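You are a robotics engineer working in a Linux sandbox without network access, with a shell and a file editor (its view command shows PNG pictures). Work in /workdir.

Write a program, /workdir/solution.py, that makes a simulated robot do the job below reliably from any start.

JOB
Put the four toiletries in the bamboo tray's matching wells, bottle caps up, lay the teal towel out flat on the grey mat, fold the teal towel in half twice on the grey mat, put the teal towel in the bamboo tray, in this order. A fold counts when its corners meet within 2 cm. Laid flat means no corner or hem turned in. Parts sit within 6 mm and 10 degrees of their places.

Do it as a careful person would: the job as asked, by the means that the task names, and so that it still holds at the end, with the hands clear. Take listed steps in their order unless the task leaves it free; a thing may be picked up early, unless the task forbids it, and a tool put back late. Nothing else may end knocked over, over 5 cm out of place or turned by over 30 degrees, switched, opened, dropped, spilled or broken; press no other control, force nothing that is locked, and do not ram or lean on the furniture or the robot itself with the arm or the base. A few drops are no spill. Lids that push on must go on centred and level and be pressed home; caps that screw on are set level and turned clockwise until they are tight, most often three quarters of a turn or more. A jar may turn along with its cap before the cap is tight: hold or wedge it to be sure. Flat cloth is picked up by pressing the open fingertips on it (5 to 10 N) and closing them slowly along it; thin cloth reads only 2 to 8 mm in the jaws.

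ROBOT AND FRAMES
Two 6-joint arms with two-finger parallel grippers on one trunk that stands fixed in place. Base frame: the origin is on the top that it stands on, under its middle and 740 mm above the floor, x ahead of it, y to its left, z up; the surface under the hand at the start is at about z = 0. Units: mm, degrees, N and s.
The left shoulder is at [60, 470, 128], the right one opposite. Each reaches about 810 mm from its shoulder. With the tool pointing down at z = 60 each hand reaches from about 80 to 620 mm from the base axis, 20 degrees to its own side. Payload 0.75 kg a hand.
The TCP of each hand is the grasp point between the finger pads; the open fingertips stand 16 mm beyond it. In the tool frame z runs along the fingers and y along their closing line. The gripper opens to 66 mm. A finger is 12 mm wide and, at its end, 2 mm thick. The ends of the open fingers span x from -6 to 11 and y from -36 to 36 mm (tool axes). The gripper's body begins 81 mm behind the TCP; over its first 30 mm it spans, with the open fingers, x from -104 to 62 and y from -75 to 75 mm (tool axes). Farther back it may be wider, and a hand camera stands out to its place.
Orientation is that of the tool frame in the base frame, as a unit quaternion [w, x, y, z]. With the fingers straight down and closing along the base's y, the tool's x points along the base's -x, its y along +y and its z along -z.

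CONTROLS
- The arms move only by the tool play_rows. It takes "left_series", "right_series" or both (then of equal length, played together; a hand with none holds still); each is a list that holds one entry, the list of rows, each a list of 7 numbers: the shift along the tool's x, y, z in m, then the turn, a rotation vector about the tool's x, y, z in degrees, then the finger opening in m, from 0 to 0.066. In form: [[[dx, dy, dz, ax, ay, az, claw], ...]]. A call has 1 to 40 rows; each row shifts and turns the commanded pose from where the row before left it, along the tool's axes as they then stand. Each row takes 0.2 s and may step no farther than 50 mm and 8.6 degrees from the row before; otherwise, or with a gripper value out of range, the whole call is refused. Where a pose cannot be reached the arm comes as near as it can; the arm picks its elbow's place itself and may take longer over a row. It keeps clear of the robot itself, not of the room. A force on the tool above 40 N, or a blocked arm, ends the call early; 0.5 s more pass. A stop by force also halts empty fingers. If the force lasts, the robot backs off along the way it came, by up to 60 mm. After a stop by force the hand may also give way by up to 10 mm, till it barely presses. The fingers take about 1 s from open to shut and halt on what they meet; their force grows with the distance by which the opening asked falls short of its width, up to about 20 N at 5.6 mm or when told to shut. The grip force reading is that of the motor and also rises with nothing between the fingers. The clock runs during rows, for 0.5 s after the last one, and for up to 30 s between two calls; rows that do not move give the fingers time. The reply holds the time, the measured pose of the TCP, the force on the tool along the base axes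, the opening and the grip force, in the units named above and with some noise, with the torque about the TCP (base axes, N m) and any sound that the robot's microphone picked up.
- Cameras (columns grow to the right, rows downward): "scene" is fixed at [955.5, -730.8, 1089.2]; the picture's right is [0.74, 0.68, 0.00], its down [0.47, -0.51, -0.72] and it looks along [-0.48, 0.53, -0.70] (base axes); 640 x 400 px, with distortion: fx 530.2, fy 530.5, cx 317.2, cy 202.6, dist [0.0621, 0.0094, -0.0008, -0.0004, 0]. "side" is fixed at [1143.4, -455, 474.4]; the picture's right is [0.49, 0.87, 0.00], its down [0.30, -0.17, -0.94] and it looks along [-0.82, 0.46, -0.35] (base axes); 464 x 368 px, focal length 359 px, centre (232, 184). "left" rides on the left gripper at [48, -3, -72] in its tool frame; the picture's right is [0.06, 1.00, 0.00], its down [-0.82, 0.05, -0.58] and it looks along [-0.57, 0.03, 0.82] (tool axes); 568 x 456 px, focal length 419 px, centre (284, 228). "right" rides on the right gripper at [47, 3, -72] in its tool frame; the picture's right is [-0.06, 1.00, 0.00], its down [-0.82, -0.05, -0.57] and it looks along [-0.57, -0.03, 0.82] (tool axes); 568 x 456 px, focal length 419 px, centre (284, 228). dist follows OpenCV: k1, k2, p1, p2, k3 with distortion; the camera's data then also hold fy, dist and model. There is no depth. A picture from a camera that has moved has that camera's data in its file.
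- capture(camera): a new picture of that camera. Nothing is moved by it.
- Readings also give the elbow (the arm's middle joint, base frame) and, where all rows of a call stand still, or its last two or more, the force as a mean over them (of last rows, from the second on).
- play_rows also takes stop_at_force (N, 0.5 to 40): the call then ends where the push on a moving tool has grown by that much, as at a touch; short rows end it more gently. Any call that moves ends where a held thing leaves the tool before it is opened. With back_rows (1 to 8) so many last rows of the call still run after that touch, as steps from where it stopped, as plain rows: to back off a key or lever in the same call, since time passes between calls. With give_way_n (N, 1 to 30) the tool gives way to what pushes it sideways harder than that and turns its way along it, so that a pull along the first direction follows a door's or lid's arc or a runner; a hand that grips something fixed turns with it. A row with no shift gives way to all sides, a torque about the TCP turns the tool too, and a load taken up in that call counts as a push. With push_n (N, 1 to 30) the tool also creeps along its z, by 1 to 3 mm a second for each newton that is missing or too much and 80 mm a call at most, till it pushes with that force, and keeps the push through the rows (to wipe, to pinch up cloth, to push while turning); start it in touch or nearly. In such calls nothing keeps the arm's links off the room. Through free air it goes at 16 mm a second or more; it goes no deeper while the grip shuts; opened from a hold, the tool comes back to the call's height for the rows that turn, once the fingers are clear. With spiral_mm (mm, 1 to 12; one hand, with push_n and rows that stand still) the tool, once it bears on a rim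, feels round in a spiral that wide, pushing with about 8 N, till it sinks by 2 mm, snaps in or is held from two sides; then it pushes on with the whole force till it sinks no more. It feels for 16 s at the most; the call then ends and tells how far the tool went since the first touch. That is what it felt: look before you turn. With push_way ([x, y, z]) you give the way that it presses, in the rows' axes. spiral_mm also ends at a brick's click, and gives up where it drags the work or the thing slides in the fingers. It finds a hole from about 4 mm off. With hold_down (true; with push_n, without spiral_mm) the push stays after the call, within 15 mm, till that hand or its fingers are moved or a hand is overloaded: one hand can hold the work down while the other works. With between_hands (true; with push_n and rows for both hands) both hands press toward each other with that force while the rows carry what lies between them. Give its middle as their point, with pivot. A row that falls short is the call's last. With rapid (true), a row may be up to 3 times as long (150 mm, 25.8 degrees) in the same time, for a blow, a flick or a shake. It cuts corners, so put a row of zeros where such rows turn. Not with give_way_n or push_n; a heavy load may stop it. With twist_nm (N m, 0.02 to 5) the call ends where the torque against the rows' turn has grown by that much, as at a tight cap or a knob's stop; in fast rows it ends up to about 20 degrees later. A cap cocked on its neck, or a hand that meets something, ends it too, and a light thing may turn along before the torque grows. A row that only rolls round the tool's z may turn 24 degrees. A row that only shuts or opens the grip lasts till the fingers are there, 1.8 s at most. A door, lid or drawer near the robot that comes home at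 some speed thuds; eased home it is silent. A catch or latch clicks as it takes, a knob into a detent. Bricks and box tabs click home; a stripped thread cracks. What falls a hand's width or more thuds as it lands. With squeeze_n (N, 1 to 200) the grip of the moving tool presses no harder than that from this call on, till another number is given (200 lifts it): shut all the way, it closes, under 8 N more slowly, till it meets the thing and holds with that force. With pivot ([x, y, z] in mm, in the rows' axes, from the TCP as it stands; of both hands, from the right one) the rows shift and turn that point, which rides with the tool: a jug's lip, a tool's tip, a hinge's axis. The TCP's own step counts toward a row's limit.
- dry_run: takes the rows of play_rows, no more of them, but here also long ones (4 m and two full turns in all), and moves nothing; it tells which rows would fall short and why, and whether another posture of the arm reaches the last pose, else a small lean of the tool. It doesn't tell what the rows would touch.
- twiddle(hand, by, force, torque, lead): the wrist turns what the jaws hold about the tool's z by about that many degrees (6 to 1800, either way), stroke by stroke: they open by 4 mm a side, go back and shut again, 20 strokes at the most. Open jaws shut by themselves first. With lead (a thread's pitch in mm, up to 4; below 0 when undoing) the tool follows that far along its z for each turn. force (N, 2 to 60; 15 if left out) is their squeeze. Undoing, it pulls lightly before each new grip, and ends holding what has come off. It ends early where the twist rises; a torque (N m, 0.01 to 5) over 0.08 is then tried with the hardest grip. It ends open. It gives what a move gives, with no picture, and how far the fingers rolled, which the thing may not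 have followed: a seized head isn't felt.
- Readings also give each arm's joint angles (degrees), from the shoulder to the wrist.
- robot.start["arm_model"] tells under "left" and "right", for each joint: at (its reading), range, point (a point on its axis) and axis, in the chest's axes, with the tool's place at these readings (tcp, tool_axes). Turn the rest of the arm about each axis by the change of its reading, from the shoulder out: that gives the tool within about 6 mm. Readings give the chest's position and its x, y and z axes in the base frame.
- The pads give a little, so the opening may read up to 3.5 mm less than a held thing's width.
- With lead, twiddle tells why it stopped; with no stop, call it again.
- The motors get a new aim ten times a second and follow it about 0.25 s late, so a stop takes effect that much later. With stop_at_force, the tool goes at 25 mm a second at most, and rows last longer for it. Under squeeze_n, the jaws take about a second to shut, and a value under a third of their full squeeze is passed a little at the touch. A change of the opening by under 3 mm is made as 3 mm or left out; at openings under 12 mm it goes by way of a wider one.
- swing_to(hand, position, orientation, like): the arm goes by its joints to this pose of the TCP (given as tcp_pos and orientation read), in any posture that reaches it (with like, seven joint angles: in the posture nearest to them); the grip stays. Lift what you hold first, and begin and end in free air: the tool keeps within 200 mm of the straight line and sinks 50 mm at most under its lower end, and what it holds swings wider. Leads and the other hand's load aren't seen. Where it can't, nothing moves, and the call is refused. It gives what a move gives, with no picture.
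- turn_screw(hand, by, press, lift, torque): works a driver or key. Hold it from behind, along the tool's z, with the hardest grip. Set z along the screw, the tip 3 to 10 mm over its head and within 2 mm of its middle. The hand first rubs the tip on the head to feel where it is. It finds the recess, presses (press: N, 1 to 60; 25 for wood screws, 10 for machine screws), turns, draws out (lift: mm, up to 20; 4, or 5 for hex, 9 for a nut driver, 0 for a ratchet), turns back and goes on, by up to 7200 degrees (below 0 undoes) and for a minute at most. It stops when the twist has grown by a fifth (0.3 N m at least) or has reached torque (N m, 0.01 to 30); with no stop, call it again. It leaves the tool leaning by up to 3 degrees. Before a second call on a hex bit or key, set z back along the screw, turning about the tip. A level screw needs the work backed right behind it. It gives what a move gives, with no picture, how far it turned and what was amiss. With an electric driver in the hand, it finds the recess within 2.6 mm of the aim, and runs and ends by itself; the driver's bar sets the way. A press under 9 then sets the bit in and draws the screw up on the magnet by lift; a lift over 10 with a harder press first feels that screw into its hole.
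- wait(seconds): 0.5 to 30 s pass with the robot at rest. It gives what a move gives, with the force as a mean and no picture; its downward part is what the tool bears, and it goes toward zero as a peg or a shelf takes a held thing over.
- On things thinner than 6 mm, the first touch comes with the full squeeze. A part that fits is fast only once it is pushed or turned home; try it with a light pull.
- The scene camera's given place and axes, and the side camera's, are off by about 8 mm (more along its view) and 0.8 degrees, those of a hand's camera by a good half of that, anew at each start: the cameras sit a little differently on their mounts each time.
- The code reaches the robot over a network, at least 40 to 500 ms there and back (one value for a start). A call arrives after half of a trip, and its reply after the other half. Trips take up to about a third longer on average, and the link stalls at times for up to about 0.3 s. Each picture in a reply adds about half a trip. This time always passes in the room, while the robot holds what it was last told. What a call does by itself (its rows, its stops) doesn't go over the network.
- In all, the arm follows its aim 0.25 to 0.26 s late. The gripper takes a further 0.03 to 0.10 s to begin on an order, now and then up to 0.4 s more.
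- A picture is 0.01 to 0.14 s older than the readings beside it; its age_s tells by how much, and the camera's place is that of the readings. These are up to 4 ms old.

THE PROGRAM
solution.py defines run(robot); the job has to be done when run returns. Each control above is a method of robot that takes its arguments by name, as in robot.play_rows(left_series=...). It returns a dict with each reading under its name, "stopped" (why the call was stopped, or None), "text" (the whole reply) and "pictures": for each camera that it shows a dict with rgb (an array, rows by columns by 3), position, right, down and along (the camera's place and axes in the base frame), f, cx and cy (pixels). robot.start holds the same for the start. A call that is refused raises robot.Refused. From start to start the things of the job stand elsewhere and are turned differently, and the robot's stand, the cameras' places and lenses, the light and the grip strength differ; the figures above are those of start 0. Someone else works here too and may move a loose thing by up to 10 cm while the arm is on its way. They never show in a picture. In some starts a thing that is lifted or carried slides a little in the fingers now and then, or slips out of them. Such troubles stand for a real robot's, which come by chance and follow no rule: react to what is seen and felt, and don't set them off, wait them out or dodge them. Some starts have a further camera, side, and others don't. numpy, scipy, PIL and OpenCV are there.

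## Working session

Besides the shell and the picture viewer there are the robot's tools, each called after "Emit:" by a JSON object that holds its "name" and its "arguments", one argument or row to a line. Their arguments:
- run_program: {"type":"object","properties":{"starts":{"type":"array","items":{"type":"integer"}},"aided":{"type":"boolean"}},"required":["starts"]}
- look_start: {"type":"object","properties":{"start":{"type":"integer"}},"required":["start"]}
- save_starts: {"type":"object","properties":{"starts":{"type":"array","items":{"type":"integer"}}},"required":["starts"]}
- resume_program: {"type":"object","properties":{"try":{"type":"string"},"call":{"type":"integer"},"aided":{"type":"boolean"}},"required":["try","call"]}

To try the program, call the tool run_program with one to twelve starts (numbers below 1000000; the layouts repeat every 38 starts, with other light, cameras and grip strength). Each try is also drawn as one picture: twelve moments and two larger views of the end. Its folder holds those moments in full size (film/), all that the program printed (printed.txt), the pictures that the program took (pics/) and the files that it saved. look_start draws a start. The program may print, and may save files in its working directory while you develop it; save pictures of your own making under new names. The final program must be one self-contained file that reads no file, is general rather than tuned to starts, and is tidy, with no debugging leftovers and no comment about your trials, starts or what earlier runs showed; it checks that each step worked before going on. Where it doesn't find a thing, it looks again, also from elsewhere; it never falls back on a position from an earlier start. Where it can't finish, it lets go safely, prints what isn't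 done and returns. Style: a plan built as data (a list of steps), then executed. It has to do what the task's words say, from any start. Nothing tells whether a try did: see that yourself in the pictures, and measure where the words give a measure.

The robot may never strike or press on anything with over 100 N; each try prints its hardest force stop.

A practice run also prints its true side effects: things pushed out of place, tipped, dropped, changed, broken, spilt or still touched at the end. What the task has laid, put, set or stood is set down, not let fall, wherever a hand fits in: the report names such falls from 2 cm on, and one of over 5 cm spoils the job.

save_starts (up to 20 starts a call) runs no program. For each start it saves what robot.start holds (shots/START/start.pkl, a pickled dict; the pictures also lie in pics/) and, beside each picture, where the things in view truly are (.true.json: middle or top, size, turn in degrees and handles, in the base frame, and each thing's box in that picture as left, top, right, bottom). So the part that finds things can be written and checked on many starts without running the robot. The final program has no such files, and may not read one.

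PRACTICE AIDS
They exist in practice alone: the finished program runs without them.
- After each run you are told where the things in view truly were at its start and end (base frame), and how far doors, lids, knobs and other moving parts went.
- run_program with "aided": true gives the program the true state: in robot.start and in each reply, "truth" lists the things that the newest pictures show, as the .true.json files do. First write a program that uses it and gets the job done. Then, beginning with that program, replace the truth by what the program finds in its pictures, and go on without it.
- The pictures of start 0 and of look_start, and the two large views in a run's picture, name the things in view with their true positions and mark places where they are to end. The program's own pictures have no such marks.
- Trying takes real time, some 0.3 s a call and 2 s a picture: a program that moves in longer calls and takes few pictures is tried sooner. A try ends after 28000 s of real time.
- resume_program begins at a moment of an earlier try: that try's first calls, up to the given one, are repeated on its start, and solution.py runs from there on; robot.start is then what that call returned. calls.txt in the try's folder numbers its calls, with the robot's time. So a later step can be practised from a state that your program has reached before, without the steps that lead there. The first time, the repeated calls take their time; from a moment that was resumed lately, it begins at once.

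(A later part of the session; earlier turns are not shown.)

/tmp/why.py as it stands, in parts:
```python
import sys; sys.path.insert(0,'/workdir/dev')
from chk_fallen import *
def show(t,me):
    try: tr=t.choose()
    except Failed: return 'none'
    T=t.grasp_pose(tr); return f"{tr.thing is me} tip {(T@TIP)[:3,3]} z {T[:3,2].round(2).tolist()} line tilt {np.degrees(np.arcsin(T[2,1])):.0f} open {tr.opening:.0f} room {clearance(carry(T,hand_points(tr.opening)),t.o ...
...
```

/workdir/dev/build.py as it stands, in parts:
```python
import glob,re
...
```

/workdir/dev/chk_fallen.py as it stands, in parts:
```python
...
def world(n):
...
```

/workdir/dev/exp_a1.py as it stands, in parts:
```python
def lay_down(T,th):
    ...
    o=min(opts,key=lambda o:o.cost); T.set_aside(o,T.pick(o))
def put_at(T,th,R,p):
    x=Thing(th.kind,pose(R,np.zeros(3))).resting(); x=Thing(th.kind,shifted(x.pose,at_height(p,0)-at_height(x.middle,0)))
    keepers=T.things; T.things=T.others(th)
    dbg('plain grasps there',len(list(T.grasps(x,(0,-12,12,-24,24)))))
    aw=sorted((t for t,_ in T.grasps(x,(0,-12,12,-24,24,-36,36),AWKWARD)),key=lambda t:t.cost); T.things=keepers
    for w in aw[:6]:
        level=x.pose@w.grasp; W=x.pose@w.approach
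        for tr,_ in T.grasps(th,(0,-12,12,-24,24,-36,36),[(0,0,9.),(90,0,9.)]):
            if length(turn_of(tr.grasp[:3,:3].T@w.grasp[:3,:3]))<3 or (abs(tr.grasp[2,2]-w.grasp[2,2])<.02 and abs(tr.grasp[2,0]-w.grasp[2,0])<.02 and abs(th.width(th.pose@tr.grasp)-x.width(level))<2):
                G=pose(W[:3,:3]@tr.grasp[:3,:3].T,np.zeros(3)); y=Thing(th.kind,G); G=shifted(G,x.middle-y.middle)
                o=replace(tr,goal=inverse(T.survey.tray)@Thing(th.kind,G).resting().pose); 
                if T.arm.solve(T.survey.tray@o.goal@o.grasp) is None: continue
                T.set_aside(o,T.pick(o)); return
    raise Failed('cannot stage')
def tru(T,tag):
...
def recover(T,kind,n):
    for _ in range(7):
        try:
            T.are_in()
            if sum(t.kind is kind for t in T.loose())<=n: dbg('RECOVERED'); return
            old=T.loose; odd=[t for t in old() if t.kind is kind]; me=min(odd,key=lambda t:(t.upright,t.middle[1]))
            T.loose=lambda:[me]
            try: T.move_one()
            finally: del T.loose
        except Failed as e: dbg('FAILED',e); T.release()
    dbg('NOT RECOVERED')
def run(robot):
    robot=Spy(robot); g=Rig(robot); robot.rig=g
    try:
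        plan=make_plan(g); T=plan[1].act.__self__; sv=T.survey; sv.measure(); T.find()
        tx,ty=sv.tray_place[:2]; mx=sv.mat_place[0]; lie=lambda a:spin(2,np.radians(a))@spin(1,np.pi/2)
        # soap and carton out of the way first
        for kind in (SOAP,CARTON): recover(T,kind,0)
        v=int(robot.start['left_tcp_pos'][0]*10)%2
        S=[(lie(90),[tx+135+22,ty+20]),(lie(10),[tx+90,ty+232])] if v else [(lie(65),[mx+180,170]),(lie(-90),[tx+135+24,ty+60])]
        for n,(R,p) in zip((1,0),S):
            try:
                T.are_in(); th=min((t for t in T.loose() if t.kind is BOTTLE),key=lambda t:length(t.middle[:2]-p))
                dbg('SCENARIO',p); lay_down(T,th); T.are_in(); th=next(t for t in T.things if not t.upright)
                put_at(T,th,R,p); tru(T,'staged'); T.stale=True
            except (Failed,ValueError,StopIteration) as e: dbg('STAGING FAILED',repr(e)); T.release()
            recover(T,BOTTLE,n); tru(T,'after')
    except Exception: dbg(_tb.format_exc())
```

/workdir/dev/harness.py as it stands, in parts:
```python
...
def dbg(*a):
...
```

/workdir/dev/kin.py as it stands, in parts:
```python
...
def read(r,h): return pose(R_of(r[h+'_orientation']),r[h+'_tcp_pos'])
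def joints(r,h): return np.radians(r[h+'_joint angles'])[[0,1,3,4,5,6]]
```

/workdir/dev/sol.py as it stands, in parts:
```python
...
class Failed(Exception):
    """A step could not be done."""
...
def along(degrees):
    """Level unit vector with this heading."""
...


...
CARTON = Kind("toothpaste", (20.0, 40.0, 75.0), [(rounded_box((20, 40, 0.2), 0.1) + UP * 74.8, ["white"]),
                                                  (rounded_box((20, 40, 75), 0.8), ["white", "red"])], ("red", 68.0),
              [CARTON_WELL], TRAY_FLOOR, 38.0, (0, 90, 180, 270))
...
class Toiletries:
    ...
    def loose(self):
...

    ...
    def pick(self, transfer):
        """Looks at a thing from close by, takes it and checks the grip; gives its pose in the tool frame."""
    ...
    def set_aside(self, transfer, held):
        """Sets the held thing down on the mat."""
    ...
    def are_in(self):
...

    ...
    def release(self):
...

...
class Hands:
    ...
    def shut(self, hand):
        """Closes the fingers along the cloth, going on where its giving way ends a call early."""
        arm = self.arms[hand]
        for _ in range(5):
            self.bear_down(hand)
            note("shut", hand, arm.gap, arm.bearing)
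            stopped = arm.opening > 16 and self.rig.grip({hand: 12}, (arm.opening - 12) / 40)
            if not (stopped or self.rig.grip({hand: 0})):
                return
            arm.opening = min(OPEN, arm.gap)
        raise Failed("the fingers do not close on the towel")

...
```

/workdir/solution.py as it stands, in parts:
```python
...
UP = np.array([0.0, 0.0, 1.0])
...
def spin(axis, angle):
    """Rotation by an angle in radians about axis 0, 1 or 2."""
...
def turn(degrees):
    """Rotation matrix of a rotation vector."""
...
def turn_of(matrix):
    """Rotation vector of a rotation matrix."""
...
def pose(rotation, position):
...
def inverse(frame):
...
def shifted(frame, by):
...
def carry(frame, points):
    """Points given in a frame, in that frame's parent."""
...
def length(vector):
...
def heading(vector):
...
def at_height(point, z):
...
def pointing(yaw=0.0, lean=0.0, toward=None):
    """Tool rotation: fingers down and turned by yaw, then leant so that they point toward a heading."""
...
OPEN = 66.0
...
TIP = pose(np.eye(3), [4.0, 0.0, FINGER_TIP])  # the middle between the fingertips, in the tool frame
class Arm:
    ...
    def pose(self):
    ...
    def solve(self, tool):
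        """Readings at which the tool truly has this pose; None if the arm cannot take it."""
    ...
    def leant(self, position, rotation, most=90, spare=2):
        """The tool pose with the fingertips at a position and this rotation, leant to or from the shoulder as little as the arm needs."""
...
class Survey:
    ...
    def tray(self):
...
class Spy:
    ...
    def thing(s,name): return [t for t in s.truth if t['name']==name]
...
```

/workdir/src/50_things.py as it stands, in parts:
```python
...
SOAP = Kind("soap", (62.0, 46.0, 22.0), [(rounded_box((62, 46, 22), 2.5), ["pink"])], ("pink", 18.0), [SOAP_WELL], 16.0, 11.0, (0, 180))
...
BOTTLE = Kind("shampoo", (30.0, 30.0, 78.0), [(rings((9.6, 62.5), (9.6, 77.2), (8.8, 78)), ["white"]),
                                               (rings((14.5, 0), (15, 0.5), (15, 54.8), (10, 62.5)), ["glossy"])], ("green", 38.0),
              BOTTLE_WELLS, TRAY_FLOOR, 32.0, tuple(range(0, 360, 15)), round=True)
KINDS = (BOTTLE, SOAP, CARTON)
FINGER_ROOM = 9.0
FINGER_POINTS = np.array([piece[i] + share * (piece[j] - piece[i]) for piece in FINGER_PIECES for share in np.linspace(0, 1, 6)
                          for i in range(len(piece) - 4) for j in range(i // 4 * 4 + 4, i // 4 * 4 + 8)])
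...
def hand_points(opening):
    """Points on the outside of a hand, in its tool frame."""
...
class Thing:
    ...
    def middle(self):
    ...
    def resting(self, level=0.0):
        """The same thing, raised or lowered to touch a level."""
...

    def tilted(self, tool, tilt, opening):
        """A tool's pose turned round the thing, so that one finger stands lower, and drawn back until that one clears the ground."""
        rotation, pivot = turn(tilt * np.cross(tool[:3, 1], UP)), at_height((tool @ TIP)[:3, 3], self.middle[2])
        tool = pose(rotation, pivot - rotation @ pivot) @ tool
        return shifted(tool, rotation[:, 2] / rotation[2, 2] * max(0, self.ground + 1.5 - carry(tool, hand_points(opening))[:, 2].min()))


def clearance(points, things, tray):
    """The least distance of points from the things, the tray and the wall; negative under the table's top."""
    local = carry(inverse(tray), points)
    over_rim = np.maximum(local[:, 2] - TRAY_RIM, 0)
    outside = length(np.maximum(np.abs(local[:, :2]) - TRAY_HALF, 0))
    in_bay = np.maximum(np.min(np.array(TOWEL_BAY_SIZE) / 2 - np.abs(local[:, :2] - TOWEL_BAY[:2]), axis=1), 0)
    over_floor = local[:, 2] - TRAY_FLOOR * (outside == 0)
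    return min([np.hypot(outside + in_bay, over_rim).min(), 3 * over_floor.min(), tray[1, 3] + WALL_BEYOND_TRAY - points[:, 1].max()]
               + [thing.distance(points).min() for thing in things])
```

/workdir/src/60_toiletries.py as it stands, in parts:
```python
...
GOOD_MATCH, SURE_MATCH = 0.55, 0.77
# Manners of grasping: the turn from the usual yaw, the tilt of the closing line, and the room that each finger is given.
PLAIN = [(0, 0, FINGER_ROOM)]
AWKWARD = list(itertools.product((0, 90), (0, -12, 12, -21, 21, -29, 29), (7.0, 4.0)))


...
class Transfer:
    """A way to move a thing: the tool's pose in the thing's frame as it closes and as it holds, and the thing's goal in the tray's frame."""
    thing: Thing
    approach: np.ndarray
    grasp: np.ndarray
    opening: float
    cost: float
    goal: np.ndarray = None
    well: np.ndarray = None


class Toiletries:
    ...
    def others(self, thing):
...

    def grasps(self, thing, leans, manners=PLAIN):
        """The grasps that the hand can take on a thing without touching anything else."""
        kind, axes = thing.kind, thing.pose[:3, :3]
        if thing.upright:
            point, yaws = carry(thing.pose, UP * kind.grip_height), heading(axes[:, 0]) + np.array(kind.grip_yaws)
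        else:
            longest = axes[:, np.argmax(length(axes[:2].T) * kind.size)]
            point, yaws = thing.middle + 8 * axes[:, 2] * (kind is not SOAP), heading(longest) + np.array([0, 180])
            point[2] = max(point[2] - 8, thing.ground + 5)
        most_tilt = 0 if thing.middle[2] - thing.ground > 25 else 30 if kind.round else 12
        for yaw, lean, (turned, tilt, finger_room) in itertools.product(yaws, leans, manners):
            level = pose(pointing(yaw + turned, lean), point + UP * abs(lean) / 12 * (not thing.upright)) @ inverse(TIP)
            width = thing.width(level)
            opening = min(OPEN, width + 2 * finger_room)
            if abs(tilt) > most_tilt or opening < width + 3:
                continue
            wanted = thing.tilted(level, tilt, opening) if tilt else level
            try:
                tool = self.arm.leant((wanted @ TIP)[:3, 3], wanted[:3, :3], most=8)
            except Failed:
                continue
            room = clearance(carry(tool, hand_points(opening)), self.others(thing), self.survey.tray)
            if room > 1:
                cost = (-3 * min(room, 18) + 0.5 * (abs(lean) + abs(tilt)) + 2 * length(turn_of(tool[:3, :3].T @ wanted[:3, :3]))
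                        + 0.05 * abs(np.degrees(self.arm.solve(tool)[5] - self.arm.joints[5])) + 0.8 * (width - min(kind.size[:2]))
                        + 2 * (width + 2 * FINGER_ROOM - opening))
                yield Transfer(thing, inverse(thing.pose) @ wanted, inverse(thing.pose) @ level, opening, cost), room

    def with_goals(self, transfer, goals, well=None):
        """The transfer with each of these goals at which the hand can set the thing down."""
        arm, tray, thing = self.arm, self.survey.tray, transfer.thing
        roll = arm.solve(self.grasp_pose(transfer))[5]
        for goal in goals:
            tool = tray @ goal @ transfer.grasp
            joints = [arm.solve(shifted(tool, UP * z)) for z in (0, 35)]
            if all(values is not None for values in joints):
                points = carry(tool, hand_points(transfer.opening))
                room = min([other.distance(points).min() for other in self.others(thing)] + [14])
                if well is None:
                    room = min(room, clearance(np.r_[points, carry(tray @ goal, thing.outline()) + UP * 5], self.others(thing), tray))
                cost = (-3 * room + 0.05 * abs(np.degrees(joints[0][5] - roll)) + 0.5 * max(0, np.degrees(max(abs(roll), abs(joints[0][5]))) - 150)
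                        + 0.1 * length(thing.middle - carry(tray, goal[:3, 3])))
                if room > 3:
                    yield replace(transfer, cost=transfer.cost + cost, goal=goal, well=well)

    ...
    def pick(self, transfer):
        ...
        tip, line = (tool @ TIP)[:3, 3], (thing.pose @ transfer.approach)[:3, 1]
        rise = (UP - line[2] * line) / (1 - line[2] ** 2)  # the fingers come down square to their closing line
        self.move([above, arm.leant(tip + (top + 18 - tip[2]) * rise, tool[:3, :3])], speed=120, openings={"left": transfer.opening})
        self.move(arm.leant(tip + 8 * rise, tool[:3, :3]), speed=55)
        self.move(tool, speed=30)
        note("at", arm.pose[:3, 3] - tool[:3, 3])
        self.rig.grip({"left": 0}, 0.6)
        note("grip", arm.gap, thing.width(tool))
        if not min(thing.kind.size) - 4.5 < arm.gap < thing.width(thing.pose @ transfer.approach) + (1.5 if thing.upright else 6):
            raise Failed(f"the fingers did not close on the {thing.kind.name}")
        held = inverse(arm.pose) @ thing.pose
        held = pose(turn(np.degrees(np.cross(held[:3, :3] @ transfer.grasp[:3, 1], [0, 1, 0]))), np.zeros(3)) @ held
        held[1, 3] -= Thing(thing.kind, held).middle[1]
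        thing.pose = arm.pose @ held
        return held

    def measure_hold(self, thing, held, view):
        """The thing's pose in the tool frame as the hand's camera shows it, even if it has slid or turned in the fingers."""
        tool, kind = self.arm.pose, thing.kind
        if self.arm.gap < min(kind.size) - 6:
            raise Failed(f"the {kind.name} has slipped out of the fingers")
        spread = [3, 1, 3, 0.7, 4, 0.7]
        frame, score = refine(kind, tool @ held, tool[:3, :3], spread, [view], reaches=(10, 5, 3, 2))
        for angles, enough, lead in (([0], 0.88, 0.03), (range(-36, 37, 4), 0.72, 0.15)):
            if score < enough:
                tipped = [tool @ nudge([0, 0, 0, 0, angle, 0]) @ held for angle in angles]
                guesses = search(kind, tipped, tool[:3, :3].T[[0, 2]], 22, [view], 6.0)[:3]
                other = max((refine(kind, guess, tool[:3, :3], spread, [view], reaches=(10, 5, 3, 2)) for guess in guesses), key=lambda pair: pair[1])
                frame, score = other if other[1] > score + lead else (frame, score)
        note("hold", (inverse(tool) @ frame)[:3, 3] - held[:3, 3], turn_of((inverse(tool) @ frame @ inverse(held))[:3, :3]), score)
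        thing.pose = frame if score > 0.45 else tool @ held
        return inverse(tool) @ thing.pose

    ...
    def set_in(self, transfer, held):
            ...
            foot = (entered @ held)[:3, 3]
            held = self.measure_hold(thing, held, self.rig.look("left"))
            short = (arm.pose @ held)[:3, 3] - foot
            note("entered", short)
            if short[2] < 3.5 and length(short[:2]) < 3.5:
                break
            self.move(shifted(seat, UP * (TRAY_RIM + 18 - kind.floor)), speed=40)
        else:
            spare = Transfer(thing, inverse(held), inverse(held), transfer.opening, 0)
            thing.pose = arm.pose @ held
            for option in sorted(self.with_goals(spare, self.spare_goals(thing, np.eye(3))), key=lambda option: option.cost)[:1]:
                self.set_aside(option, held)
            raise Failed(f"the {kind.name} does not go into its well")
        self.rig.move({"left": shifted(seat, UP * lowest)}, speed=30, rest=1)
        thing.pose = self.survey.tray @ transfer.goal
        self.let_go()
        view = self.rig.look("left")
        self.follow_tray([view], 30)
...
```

View /workdir/view/b.png

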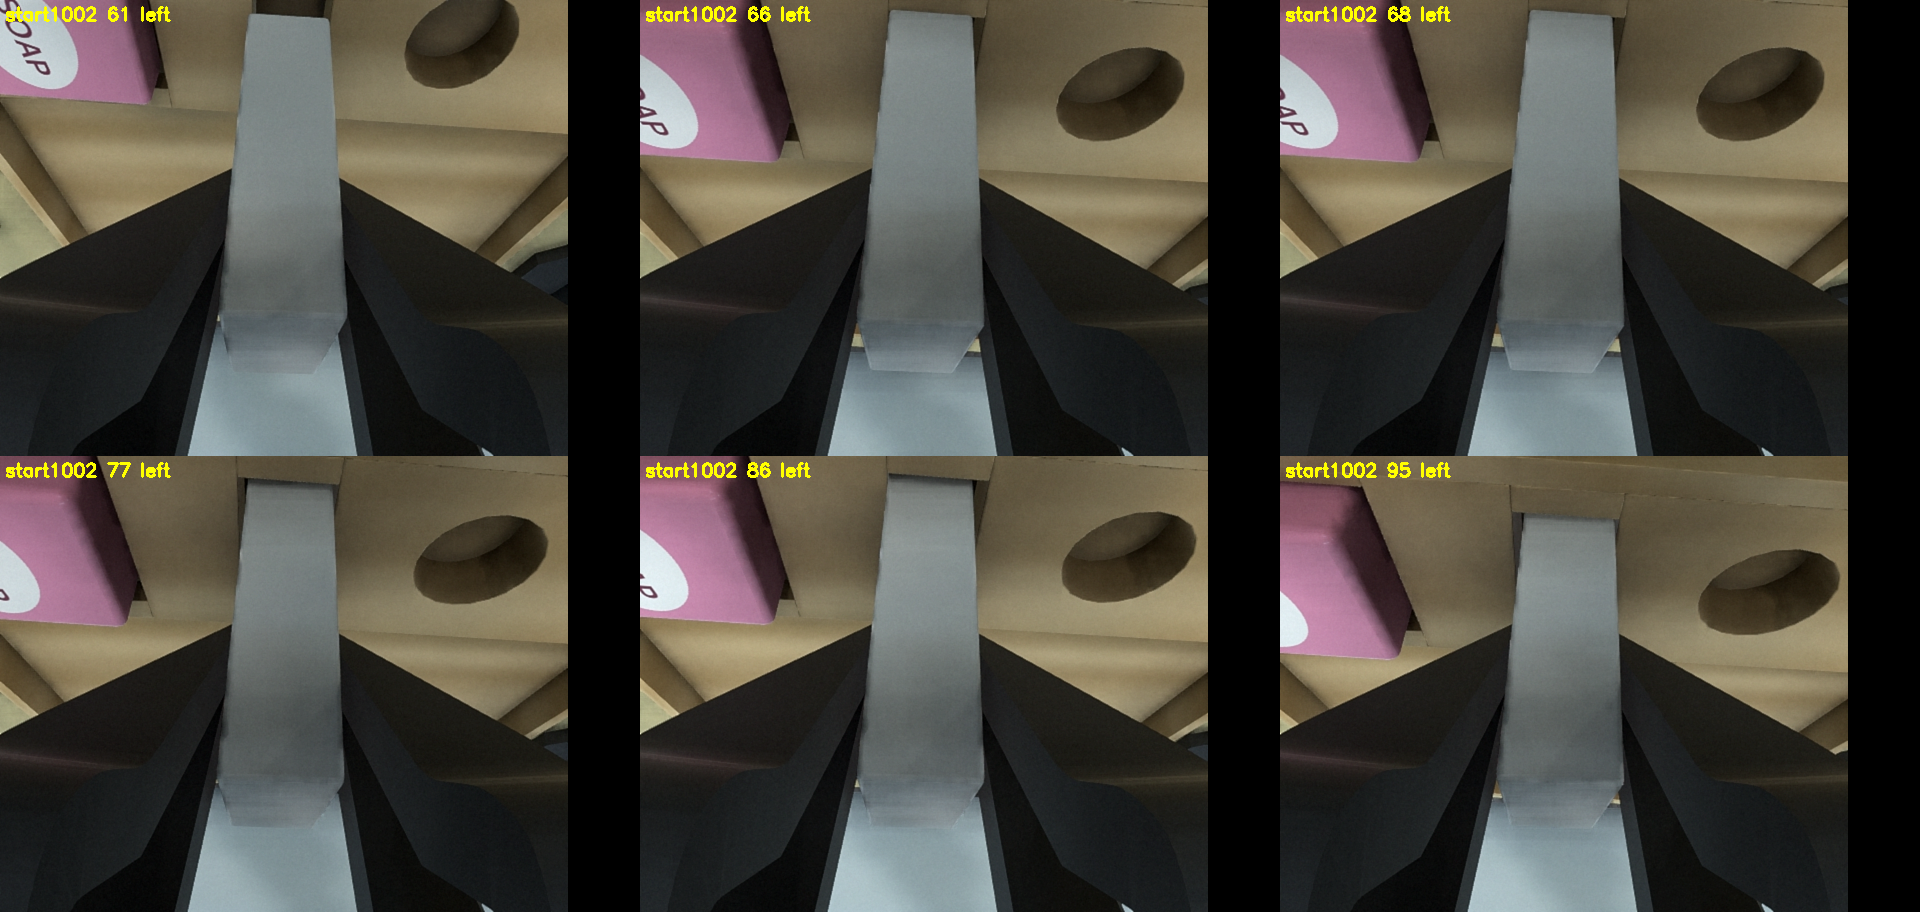

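```bash
cd /workdir; python3 - <<'E'
p='src/60_toiletries.py'; s=open(p).read()
def rep(a,b):
    global s
    assert s.count(a)==1,(a,s.count(a)); s=s.replace(a,b)
rep('''# Manners of grasping: the turn from the usual yaw, the tilt of the closing line, and the room that each finger is given.
PLAIN = [(0, 0, FINGER_ROOM)]
AWKWARD = list(itertools.product((0, 90), (0, -12, 12, -21, 21, -29, 29), (7.0, 4.0)))
''','''LEAST_HOLD = 13.0
# Manners of grasping: whether by a thing's second handles, the tilt of the closing line, and the room that each finger is given.
PLAIN = [(False, 0, FINGER_ROOM)]
AWKWARD = list(itertools.product((False, True), (0, -12, 12, -21, 21, -29, 29, -38, 38), (7.0, 4.0)))
''')
a=s.index('    def grasps(self'); b=s.index('    def with_goals(')
s=s[:a]+'''    def grasps(self, thing, leans, manners=PLAIN):
        """The grasps that the hand can take on a thing without touching or enclosing anything else."""
        most_tilt = 0 if thing.middle[2] - thing.ground > 25 else 40 if thing.kind.round else 12
        for second, tilt, finger_room in manners:
            for (point, yaw, width), lean in itertools.product(thing.handles(second), leans):
                level = pose(pointing(yaw, lean), point + UP * abs(lean) / 12 * (not thing.upright)) @ inverse(TIP)
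                opening = min(OPEN, width + 2 * finger_room)
                if abs(tilt) > most_tilt or opening < width + 3:
                    continue
                wanted = thing.tilted(level, tilt, opening) if tilt else level
                try:
                    tool = self.arm.leant((wanted @ TIP)[:3, 3], wanted[:3, :3], most=8)
                except Failed:
                    continue
                between = TIP[:3, 3] + np.linspace([0, -opening / 2, 0], [0, opening / 2, 0], 20)
                room, inside = (clearance(carry(tool, points), self.others(thing), self.survey.tray) for points in (hand_points(opening), between))
                if room > 1 and inside > 0:
                    cost = (-3 * min(room, 18) + 0.5 * (abs(lean) + abs(tilt)) + 2 * length(turn_of(tool[:3, :3].T @ wanted[:3, :3]))
                            + 0.05 * abs(np.degrees(self.arm.solve(tool)[5] - self.arm.joints[5])) + 0.8 * abs(width - min(thing.kind.size[:2]))
                            + 2 * (width + 2 * FINGER_ROOM - opening))
                    yield Transfer(thing, inverse(thing.pose) @ wanted, inverse(thing.pose) @ level, width, opening, cost), room

'''+s[b:]
rep('''    grasp: np.ndarray
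    opening: float
''','''    grasp: np.ndarray
    width: float
    opening: float
''')
rep('''        if not min(thing.kind.size) - 4.5 < arm.gap < thing.width(thing.pose @ transfer.approach) + (1.5 if thing.upright else 6):
''','''        if not min(transfer.width, *thing.kind.size) - 4.5 < arm.gap < thing.width(thing.pose @ transfer.approach) + 1.5:
''')
rep('if self.arm.gap < min(kind.size) - 6:','if self.arm.gap < LEAST_HOLD:')
rep('''            spare = Transfer(thing, inverse(held), inverse(held), transfer.opening, 0)
''','''            spare = replace(transfer, approach=inverse(held), grasp=inverse(held))
''')
open(p,'w').write(s)

p='src/50_things.py'; s=open(p).read()
a=s.index('    def tilted(self'); b=s.index('\n\ndef clearance(')
s=s[:a]+'''    def handles(self, second):
        """Where to grip it: the fingertips' place, their yaw and its width there. The second handles are a box's other sides or a bottle's cap."""
        kind, axes = self.kind, self.pose[:3, :3]
        if self.upright:
            point, yaws = carry(self.pose, UP * kind.grip_height), heading(axes[:, 0]) + np.array(kind.grip_yaws)
        else:
            longest = axes[:, np.argmax(length(axes[:2].T) * kind.size)]
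            point, yaws = self.middle + 8 * axes[:, 2] * (kind is not SOAP), heading(longest) + np.array([0, 180])
            point[2] = max(point[2] - 8, self.ground + 5)
        if second and kind.round:
            return [(carry(self.pose, UP * CAP_HEIGHT) - 6 * UP, yaw, CAP_WIDTH) for yaw in yaws if not self.upright]
        return [(point, yaw, self.width(pointing(yaw))) for yaw in yaws + 90 * second]

    def tilted(self, tool, tilt, opening):
        """A tool's pose turned round the thing, so that one finger stands lower, and drawn back from the ground as far as the hold allows."""
        tip = (tool @ TIP)[:3, 3]
        rotation, pivot = turn(tilt * np.cross(tool[:3, 1], UP)), at_height(tip, self.middle[2])
        tool = pose(rotation, pivot - rotation @ pivot) @ tool
        needed = (self.ground + 1.5 - carry(tool, hand_points(opening))[:, 2].min()) / rotation[2, 2]
        return shifted(tool, rotation[:, 2] * max(0, min(needed, pivot[2] - tip[2] - 2)))
'''+s[b:]
rep('FINGER_ROOM = 9.0\n','CAP_HEIGHT, CAP_WIDTH = 71.0, 19.2\nFINGER_ROOM = 9.0\n')
open(p,'w').write(s)
E
sed -i 's/\[(0,0,9.),(90,0,9.)\]/[(False,0,9.),(True,0,9.)]/' dev/exp_a1.py
python3 dev/build.py; python3 dev/lint.py; awk 'length>150' solution.py; cp sol_v2.py solution.py
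cat > /tmp/why3.py <<'E'
import sys; sys.path.insert(0,'/workdir/dev'); sys.path.insert(0,'/tmp')
from why import *
def case(n,R,f):
    t=world(n); sv=t.survey; me=next(x for x in t.things if x.kind is BOTTLE); seat=[Thing(k,sv.tray@pose(np.eye(3),at_height(w,k.floor))) for k in KINDS for w in k.wells][1:]
    t.things=[me]+seat; x=Thing(BOTTLE,pose(R,np.zeros(3))).resting(); p=f(*sv.tray_place[:2]); me.pose=shifted(x.pose,at_height(p,0)-at_height(x.middle,0))
    t0=time.time(); print(n,me.middle,round(heading(me.pose[:3,2])),show(t,me),round(time.time()-t0,1),flush=True)
lie=lambda a:spin(2,np.radians(a))@spin(1,np.pi/2)
for n in (16,2):
    for gap in (0,3,6):
        for a in (90,-90): case(n,lie(a),lambda x,y:[x+150+gap,y+20])
    for a in (0,180): case(n,lie(a),lambda x,y:[x+60,y+150]); case(n,lie(a),lambda x,y:[x+40,y-150])
for a in range(0,360,40): case(16,lie(a),lambda x,y:[634,209])
for a in range(0,180,30): case(24,lie(a),lambda x,y:[635,130])
E
timeout 560 python3 /tmp/why3.py
```

```text
undefined set()
2061 lines
16 [538. 380.  15.] 90 none 0.5
16 [538. 380.  15.] -90 none 0.5
16 [541. 380.  15.] 90 True tip [538.8 412.    9.4] z [-0.36, 0.0, -0.93] line tilt 21 open 27 room 1.3 6.8
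16 [541. 380.  15.] -90 True tip [538.8 348.    9.4] z [-0.36, 0.0, -0.93] line tilt 21 open 27 room 1.3 6.8
16 [544. 380.  15.] 90 True tip [541.8 412.    9.4] z [-0.36, 0.0, -0.93] line tilt 21 open 33 room 1.5 6.9
16 [544. 380.  15.] -90 True tip [541.8 348.    9.4] z [-0.36, 0.0, -0.93] line tilt 21 open 33 room 1.5 6.7
16 [448. 510.  15.] 0 none 0.6
16 [428. 210.  15.] 0 True tip [436.  211.2  13.4] z [0.0, 0.62, -0.79] line tilt 38 open 38 room 1.1 6.3
16 [448. 510.  15.] 180 none 0.5
16 [428. 210.  15.] 180 True tip [420.  211.2  13.4] z [0.0, 0.62, -0.79] line tilt 38 open 38 room 1.1 6.3
2 [488. 380.  15.] 90 True tip [486.8 388.   13.4] z [-0.62, 0.0, -0.79] line tilt 38 open 38 room 1.1 6.4
2 [488. 380.  15.] -90 True tip [486.8 372.   13.4] z [-0.62, 0.0, -0.79] line tilt 38 open 38 room 1.1 6.4
2 [491. 380.  15.] 90 True tip [489.4 412.   13. ] z [-0.62, 0.0, -0.79] line tilt 38 open 33 room 1.8 6.8
2 [491. 380.  15.] -90 True tip [489.4 348.   13. ] z [-0.62, 0.0, -0.79] line tilt 38 open 33 room 1.8 6.8
2 [494. 380.  15.] 90 True tip [492.4 412.   13. ] z [-0.62, 0.0, -0.79] line tilt 38 open 33 room 4.5 6.8
2 [494. 380.  15.] -90 True tip [492.4 348.   13. ] z [-0.62, 0.0, -0.79] line tilt 38 open 33 room 4.5 6.6
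2 [398. 510.  15.] 0 none 0.5
2 [378. 210.  15.] 0 True tip [386.  211.2  13.4] z [0.0, 0.62, -0.79] line tilt 38 open 38 room 1.1 6.4
2 [398. 510.  15.] 180 none 0.6
2 [378. 210.  15.] 180 True tip [370.  211.2  13.4] z [0.0, 0.62, -0.79] line tilt 38 open 38 room 1.1 6.4
16 [634. 209.  15.] 0 True tip [642. 209.   9.] z [0.41, 0.0, -0.91] line tilt 0 open 48 room 19.7 5.9
16 [634. 209.  15.] 40 True tip [640.1 214.1   9. ] z [0.37, 0.24, -0.9] line tilt -4 open 48 room 14.3 6.2
16 [634. 209.  15.] 80 True tip [635.4 216.9   9.8] z [-0.02, -0.59, -0.81] line tilt -6 open 48 room 11.2 0.2
16 [634. 209.  15.] 120 True tip [630.  215.9   9. ] z [0.2, -0.35, -0.91] line tilt 0 open 48 room 19.7 0.2
16 [634. 209.  15.] 160 True tip [626.5 211.7   9.8] z [0.53, -0.19, -0.83] line tilt 0 open 48 room 6.7 0.1
16 [634. 209.  15.] -160 True tip [626.5 206.3   9.8] z [0.53, 0.19, -0.83] line tilt -0 open 48 room 19.4 0.2
16 [634. 209.  15.] -120 True tip [619.1 180.7   9.1] z [0.18, -0.1, -0.98] line tilt -12 open 33 room 15.8 6.6
16 [634. 209.  15.] -80 True tip [635.4 201.1   9. ] z [0.07, -0.4, -0.91] line tilt 0 open 48 room 19.7 6.1
16 [634. 209.  15.] -40 True tip [640.1 203.9   9. ] z [0.31, -0.26, -0.91] line tilt 0 open 48 room 19.7 5.7
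24 [635. 130.  15.] 0 True tip [643. 130.   9.] z [0.46, -0.03, -0.89] line tilt -2 open 48 room 16.0 5.0
24 [635. 130.  15.] 30 True tip [642.4 133.1  13.1] z [0.24, -0.42, -0.87] line tilt -29 open 44 room 4.5 5.5
24 [635. 130.  15.] 60 True tip [639.9 136.4  13.1] z [0.42, -0.24, -0.87] line tilt -29 open 44 room 4.5 5.5
24 [635. 130.  15.] 90 True tip [635.  138.    9.8] z [0.07, -0.6, -0.8] line tilt -5 open 48 room 11.6 0.1
24 [635. 130.  15.] 120 True tip [631.  136.9   9.8] z [0.28, -0.48, -0.83] line tilt -0 open 48 room 19.4 0.1
24 [635. 130.  15.] 150 True tip [628.1 134.    9.8] z [0.48, -0.28, -0.83] line tilt 0 open 48 room 16.6 0.1
```

```bash
cd /workdir; python3 - <<'E'
s=open('dev/exp_a1.py').read()
a=s.index('def put_at'); b=s.index('def tru')
s=s[:a]+'''def put_at(T,th,yaw,p):
    ax=th.pose[:3,0 if th.kind is SOAP else 2]; R=spin(2,np.radians(yaw-heading(ax)))@th.pose[:3,:3]
    def placed(R):
        x=Thing(th.kind,pose(R,np.zeros(3))).resting(); return Thing(th.kind,shifted(x.pose,at_height(p,0)-at_height(x.middle,0)))
    opts=[]
    for tr,_ in T.grasps(th,(0,-12,12,-24,24,-36,36),[(False,0,9.),(True,0,9.)]):
        for tilt in (0,-12,12,-21,21,-29,29) if th.kind.round else (0,):
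            x=placed(turn(tilt*along(yaw))@R); tool=x.pose@tr.grasp
            if all(T.arm.solve(shifted(tool,UP*z)) is not None for z in (0,20)):
                opts.append((min(5,clearance(carry(tool,hand_points(tr.width+8))+UP*2,T.others(th),T.survey.tray))-abs(tilt)/30-tr.cost/100,replace(tr,goal=inverse(T.survey.tray)@x.pose)))
    if not opts: raise Failed('cannot stage')
    r,o=max(opts,key=lambda q:q[0]); dbg('stage room',r)
    if r<0: raise Failed('no room to stage')
    T.set_aside(o,T.pick(o))
'''+s[b:]
a=s.index('        # soap and carton'); 
s=s[:a]+'''        v=int(mx>410)
        S=[(SOAP,0,90,[tx+135+23+4,ty+30]),(CARTON,0,100,[mx+150,190])] if v else [(SOAP,0,None,None),(CARTON,0,None,None)]
        S+=[(BOTTLE,1,90,[tx+135+18,ty+20]),(BOTTLE,0,10,[tx+90,ty+228])] if v else [(BOTTLE,1,-90,[tx+135+17,ty+20]),(BOTTLE,0,170,[tx+150,ty+228])]
        for kind,n,yaw,p in S:
            try:
              if p:
                T.are_in(); th=min((t for t in T.loose() if t.kind is kind),key=lambda t:length(t.middle[:2]-p))
                dbg('SCENARIO',kind.name,np.array(p))
                if kind is not SOAP: lay_down(T,th); T.are_in(); th=next(t for t in T.things if not t.upright)
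                put_at(T,th,yaw,p); tru(T,'staged'); T.stale=True
            except (Failed,ValueError,StopIteration) as e: dbg('STAGING FAILED',repr(e)); T.release()
            recover(T,kind,n); tru(T,'after')
    except Exception: dbg(_tb.format_exc())
'''
s=s.replace('for _ in range(7):','for _ in range(5):')
open('dev/exp_a1.py','w').write(s)
E
python3 dev/build.py dev/exp_a1.py
```

```text
(no output)
```

Emit:
{"name": "run_program", "arguments": {
  "starts": [1001,1006,1009],
  "aided": true
}}

```text
start 1001: the program ran to its end; ended at 753 s after 418 calls; force stops 0; side effects: none; picture: runs/044_start1001/film.png
truly, at the start (base frame, mm): boxed soap middle [555.0, 222.0, 11.0], turned -180.0 degrees; toothpaste carton middle [534.0, 308.0, 38.0], turned -19.0 degrees; little shampoo bottle middle [551.0, 422.0, 39.0], turned -107.0 degrees; little shampoo bottle middle [561.0, 492.0, 39.0], turned 123.0 degrees; teal towel middle [414.0, -422.0, 20.0], its own corners [[439.0, -445.0, 2.0], [372.0, -528.0, 14.0], [358.0, -302.0, 3.0], [548.0, -373.0, 3.0]], 33% lying open; grey mat top [385.0, -30.0, 0.0], turned 90.0 degrees; bamboo tray top [338.0, 391.0, 6.0], turned 90.0 degrees; bamboo tray middle [338.0, 360.0, 12.0], turned 90.0 degrees
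truly, at the end (base frame, mm): boxed soap middle [414.0, 258.0, 27.0], turned 91.0 degrees; toothpaste carton middle [340.0, 258.0, 44.0], turned -90.0 degrees; little shampoo bottle middle [229.0, 256.0, 45.0], turned 115.0 degrees; little shampoo bottle middle [490.0, 635.0, 14.0], turned 90.0 degrees; teal towel middle [414.0, -422.0, 20.0], its own corners [[439.0, -445.0, 2.0], [372.0, -528.0, 14.0], [358.0, -302.0, 3.0], [548.0, -373.0, 3.0]], 33% lying open; grey mat top [385.0, -30.0, 0.0], turned 90.0 degrees; bamboo tray top [329.0, 390.0, 6.0], turned 91.0 degrees; bamboo tray middle [329.0, 359.0, 12.0], turned 91.0 degrees

start 1006: the program ran to its end; ended at 1016 s after 557 calls; force stops 0; side effects: wg shampoo1 on the floor; picture: runs/044_start1006/film.png
truly, at the start (base frame, mm): boxed soap middle [590.0, 323.0, 11.0], turned -71.0 degrees; toothpaste carton middle [564.0, 557.0, 38.0], turned -123.0 degrees; little shampoo bottle middle [568.0, 424.0, 39.0], turned 43.0 degrees; little shampoo bottle middle [627.0, 421.0, 39.0], turned -91.0 degrees; teal towel middle [460.0, -328.0, 20.0], its own corners [[494.0, -359.0, 3.0], [412.0, -432.0, 10.0], [410.0, -202.0, 3.0], [600.0, -278.0, 3.0]], 33% lying open; grey mat top [435.0, 20.0, 0.0], turned 90.0 degrees; bamboo tray top [388.0, 441.0, 6.0], turned 90.0 degrees; bamboo tray middle [388.0, 410.0, 12.0], turned 90.0 degrees
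truly, at the end (base frame, mm): boxed soap middle [555.0, 439.0, 11.0], turned 0.0 degrees; toothpaste carton middle [564.0, 557.0, 38.0], turned -123.0 degrees; little shampoo bottle middle [621.0, 427.0, 15.0], turned 87.0 degrees; little shampoo bottle middle [531.0, 430.0, -725.0], turned -98.0 degrees; teal towel middle [460.0, -328.0, 20.0], its own corners [[494.0, -359.0, 3.0], [412.0, -432.0, 10.0], [410.0, -202.0, 3.0], [600.0, -278.0, 3.0]], 33% lying open; grey mat top [435.0, 20.0, 0.0], turned 90.0 degrees; bamboo tray top [388.0, 441.0, 6.0], turned 90.0 degrees; bamboo tray middle [388.0, 410.0, 12.0], turned 90.0 degrees

start 1009: the program ran to its end; ended at 72 s after 45 calls; force stops 0; side effects: none; picture: runs/044_start1009/film.png
truly, at the start (base frame, mm): boxed soap middle [604.0, 229.0, 11.0], turned 127.0 degrees; toothpaste carton middle [572.0, 313.0, 38.0], turned 72.0 degrees; little shampoo bottle middle [508.0, 560.0, 39.0], turned -158.0 degrees; little shampoo bottle middle [599.0, 508.0, 39.0], turned 91.0 degrees; teal towel middle [459.0, -411.0, 21.0], its own corners [[496.0, -436.0, 3.0], [427.0, -521.0, 13.0], [416.0, -291.0, 3.0], [595.0, -363.0, 3.0]], 31% lying open; grey mat top [435.0, -30.0, 0.0], turned 90.0 degrees; bamboo tray top [388.0, 391.0, 6.0], turned 90.0 degrees; bamboo tray middle [388.0, 360.0, 12.0], turned 90.0 degrees
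truly, at the end (base frame, mm): boxed soap middle [604.0, 229.0, 11.0], turned 127.0 degrees; toothpaste carton middle [572.0, 313.0, 38.0], turned 72.0 degrees; little shampoo bottle middle [508.0, 560.0, 39.0], turned -158.0 degrees; little shampoo bottle middle [599.0, 508.0, 39.0], turned 91.0 degrees; teal towel middle [459.0, -411.0, 21.0], its own corners [[496.0, -436.0, 3.0], [427.0, -521.0, 13.0], [416.0, -291.0, 3.0], [595.0, -363.0, 3.0]], 31% lying open; grey mat top [435.0, -30.0, 0.0], turned 90.0 degrees; bamboo tray top [388.0, 391.0, 6.0], turned 90.0 degrees; bamboo tray middle [388.0, 360.0, 12.0], turned 90.0 degrees
```

```bash
cd /workdir; for r in 1001 1006 1009; do echo == $r; grep -v "cand\|hold \[\|\] tray\|lined\|entered\|follow" runs/044_start$r/dbg.txt | cut -c1-230; done
```

```text
== 1001
[33 44s] choose into_well soap [549.8 221.5  11.4] [-0.  0. -1.] -77
[35 51s] close soap [ 0.9 -0.7 -0. ] 1.0
[38 56s] at [-0.9 -0.7  0.2]
[39 58s] grip 45.2 46.01
[53 76s] seated [-1.  -0.4  0.2] [0.2 0.1 0.5] 1.0
[53 76s] RECOVERED
[54 76s] after [('boxe', [421.0, 258.0, 27.0], 0), ('toot', [534.0, 308.0, 38.0], 0), ('litt', [551.0, 422.0, 39.0], 0), ('litt', [561.0, 492.0, 39.0], 0), ('bamb', [338.0, 360.0, 12.0], 0)]
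[54 76s] choose into_well toothpaste [528.3 307.3  38.6] [ 0. -0. -1.] -72
[56 78s] close toothpaste [ 0.8  0.2 -0.5] 0.99
[59 83s] at [-0.7  0.3 -2.4]
[60 85s] grip 18.8 20.15
[74 105s] seated [ 0.1 -0.2 -0.6] [-0.1  0.1 -0.4] 0.94
[74 105s] RECOVERED
[75 105s] after [('boxe', [421.0, 258.0, 27.0], 0), ('toot', [347.0, 259.0, 44.0], 0), ('litt', [551.0, 422.0, 39.0], 0), ('litt', [561.0, 492.0, 39.0], 0), ('bamb', [338.0, 360.0, 12.0], 0)]
[75 105s] SCENARIO shampoo [484.9 378.6]
[80 117s] at [-0.2 -0.3 -0.1]
[81 119s] grip 28.4 30.13
[110 170s] found soap [416. 257.  27.] 1.0 True toothpaste [342. 257.  43.] 1.0 True shampoo [556. 491.  39.] 1.0 False shampoo [386. 110.  15.] 0.0 False
[110 170s] stage room 0.4985712277782891
[112 180s] close shampoo [ 0.3 -0.1 -1. ] 1.0
[115 186s] at [-0.7  0.1 -0.4]
[116 189s] grip 28.4 30.0
[124 202s] staged [('boxe', [414.0, 258.0, 27.0], 0), ('toot', [340.0, 258.0, 44.0], 0), ('litt', [485.0, 381.0, 15.0], 90), ('litt', [561.0, 492.0, 39.0], 0), ('bamb', [329.0, 359.0, 12.0], 0)]
[146 238s] found soap [409. 257.  27.] 1.0 True toothpaste [335. 256.  43.] 1.0 True shampoo [556. 491.  39.] 1.0 False shampoo [480. 380.  15.] 0.0 False
[146 238s] choose worked_free shampoo [476.  348.2  12.9] [-0.6  0.  -0.8] 19
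[148 253s] close shampoo [-0.1  0.1 -1.5] 0.99
[151 259s] at [-0.5 -0.4 -0.9]
[152 260s] grip 17.5 30.08
[181 306s] found soap [409. 257.  27.] 1.0 True toothpaste [335. 256.  44.] 1.0 True shampoo [555. 491.  39.] 1.0 False shampoo [452. 141.  13.] 0.1 False
[181 306s] choose stood_up shampoo [447.  134.    7.7] [ 0.2  0.3 -0.9] -67
[183 318s] close shampoo [-0.5  0.8  1.5] 0.83
[186 324s] at [ 0.  -0.4  0.1]
[187 326s] grip 28.1 30.0
[189 331s] FAILED the left hand cannot reach [454. 141.  63.]
[214 374s] found soap [409. 257.  27.] 1.0 True toothpaste [334. 256.  43.] 1.0 True shampoo [556. 492.  39.] 1.0 False shampoo [493. 177.  14.] -0.0 False
[214 374s] choose stood_up shampoo [499.4 182.    8.3] [-0.3 -0.3 -0.9] -74
[216 382s] close shampoo [-0.  -0.9  1.4] 0.83
[219 388s] at [-0.8 -0.2 -1. ]
[220 390s] grip 28.1 30.0
[227 404s] choose into_well shampoo [451.1 138.8  32. ] [ 0.  0. -1.] -69
[229 407s] close shampoo [-0.  -1.1 -0.1] 1.0
[232 413s] at [-0.9  0.6 -1.2]
[233 415s] grip 28.4 30.0
[247 433s] seated [ 0.4 -0.4 -1.3] [-0.6  0.   1. ] 1.0
[247 433s] RECOVERED
[248 433s] after [('boxe', [414.0, 258.0, 27.0], 0), ('toot', [340.0, 258.0, 44.0], 0), ('litt', [229.0, 256.0, 45.0], 0), ('litt', [561.0, 492.0, 39.0], 0), ('bamb', [329.0, 359.0, 12.0], 0)]
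[248 433s] SCENARIO shampoo [482.9 586.6]
[253 442s] at [-1.   0.2 -0.7]
[254 444s] grip 28.4 30.05
[283 495s] found shampoo [223. 254.  45.] 1.0 True soap [409. 257.  27.] 1.0 True toothpaste [335. 256.  43.] 1.0 True shampoo [382. 109.  14.] -0.0 False
[283 495s] stage room 4.7989257566101475
[285 504s] close shampoo [-0.2  0.3  0.1] 1.0
[288 510s] at [-0.1  0.8 -0.3]
[289 512s] grip 28.4 30.0
[297 527s] staged [('boxe', [414.0, 258.0, 27.0], 0), ('toot', [340.0, 258.0, 44.0], 0), ('litt', [229.0, 256.0, 45.0], 0), ('litt', [491.0, 594.0, 15.0], 90), ('bamb', [329.0, 359.0, 12.0], 0)]
[319 563s] found shampoo [224. 254.  46.] 1.0 True soap [409. 257.  27.] 1.0 True toothpaste [335. 256.  44.] 1.0 True shampoo [484. 594.  15.] 0.0 False
[319 563s] choose worked_free shampoo [476.6 596.6  13.1] [ 0.1  0.5 -0.9] 18
[321 580s] close shampoo [-0.2  0.  -0.7] 0.72
[324 586s] at [ 0.2  1.3 -0.3]
[325 587s] grip 28.4 30.17
[326 590s] STOP stopped in row 5 (left hand): the held thing left the tool; the commanded pose is now the measured one
[326 590s] FAILED stopped in row 5 (left hand): the held thing left the tool; the commanded pose is now the measured one
[351 629s] found shampoo [223. 254.  45.] 1.0 True soap [409. 257.  27.] 1.0 True toothpaste [335. 256.  43.] 1.0 True shampoo [484. 633.  15.] 0.0 False
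[351 629s] FAILED the hand finds no hold on the shampoo
[373 668s] found shampoo [223. 254.  45.] 1.0 True soap [409. 257.  27.] 1.0 True toothpaste [334. 256.  43.] 1.0 True shampoo [483. 634.  14.] 0.0 False
[373 668s] FAILED the hand finds no hold on the shampoo
[395 707s] found shampoo [223. 254.  45.] 1.0 True soap [409. 257.  27.] 1.0 True toothpaste [334. 256.  43.] 1.0 True shampoo [484. 635.  13.] 0.0 False
[395 707s] FAILED the hand finds no hold on the shampoo
[417 747s] found shampoo [223. 254.  46.] 1.0 True soap [409. 257.  27.] 1.0 True toothpaste [335. 256.  43.] 1.0 True shampoo [484. 635.  13.] 0.0 False
[417 747s] FAILED the hand finds no hold on the shampoo
[417 747s] NOT RECOVERED
[418 747s] after [('boxe', [414.0, 258.0, 27.0], 0), ('toot', [340.0, 258.0, 44.0], 0), ('litt', [229.0, 256.0, 45.0], 0), ('litt', [490.0, 635.0, 14.0], 90), ('bamb', [329.0, 359.0, 12.0], 0)]
== 1006
[33 42s] SCENARIO soap [552.5 440.6]
[33 42s] stage room 4.549581896765191
[35 50s] close soap [ 0.1  0.4 -0.5] 1.0
[38 55s] at [-0.1 -0.  -0.1]
[39 57s] grip 60.9 62.02
[47 70s] staged [('boxe', [555.0, 439.0, 11.0], 0), ('toot', [564.0, 557.0, 38.0], 0), ('litt', [621.0, 427.0, 15.0], 90), ('litt', [531.0, 430.0, -725.0], 90), ('bamb', [388.0, 410.0, 12.0], 0)]
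[69 104s] FAILED not found: shampoo
[91 145s] FAILED not found: shampoo
[113 186s] FAILED not found: shampoo
[135 226s] FAILED not found: shampoo
[157 267s] FAILED not found: shampoo
[157 267s] NOT RECOVERED
[158 267s] after [('boxe', [555.0, 439.0, 11.0], 0), ('toot', [564.0, 557.0, 38.0], 0), ('litt', [621.0, 427.0, 15.0], 90), ('litt', [531.0, 430.0, -725.0], 90), ('bamb', [388.0, 410.0, 12.0], 0)]
[180 308s] STAGING FAILED Failed('not found: shampoo')
[202 350s] FAILED not found: shampoo
[224 392s] FAILED not found: shampoo
[246 434s] FAILED not found: shampoo
[268 474s] FAILED not found: shampoo
[290 516s] FAILED not found: shampoo
[290 516s] NOT RECOVERED
[291 516s] after [('boxe', [555.0, 439.0, 11.0], 0), ('toot', [564.0, 557.0, 38.0], 0), ('litt', [621.0, 427.0, 15.0], 90), ('litt', [531.0, 430.0, -725.0], 90), ('bamb', [388.0, 410.0, 12.0], 0)]
[313 558s] STAGING FAILED Failed('not found: shampoo')
[335 598s] FAILED not found: shampoo
[357 639s] FAILED not found: shampoo
[379 681s] FAILED not found: shampoo
[401 723s] FAILED not found: shampoo
[423 764s] FAILED not found: shampoo
[423 764s] NOT RECOVERED
[424 764s] after [('boxe', [555.0, 439.0, 11.0], 0), ('toot', [564.0, 557.0, 38.0], 0), ('litt', [621.0, 427.0, 15.0], 90), ('litt', [531.0, 430.0, -725.0], 90), ('bamb', [388.0, 410.0, 12.0], 0)]
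[446 804s] STAGING FAILED Failed('not found: shampoo')
[468 846s] FAILED not found: shampoo
[490 886s] FAILED not found: shampoo
[512 926s] FAILED not found: shampoo
[534 967s] FAILED not found: shampoo
[556 1007s] FAILED not found: shampoo
[556 1007s] NOT RECOVERED
[557 1007s] after [('boxe', [555.0, 439.0, 11.0], 0), ('toot', [564.0, 557.0, 38.0], 0), ('litt', [621.0, 427.0, 15.0], 90), ('litt', [531.0, 430.0, -725.0], 90), ('bamb', [388.0, 410.0, 12.0], 0)]
== 1009
[45 71s] Traceback (most recent call last):
  File "solution.py", line 2206, in run
    plan=make_plan(g); T=plan[1].act.__self__; sv=T.survey; sv.measure(); T.find()
                                                                          ~~~~~~^^
  File "solution.py", line 1120, in find
    raise Failed("not found: " + ", ".join(kind.name for kind in KINDS if self.missing(kind)))
<run_path>.Failed: not found: shampoo, soap, toothpaste
```

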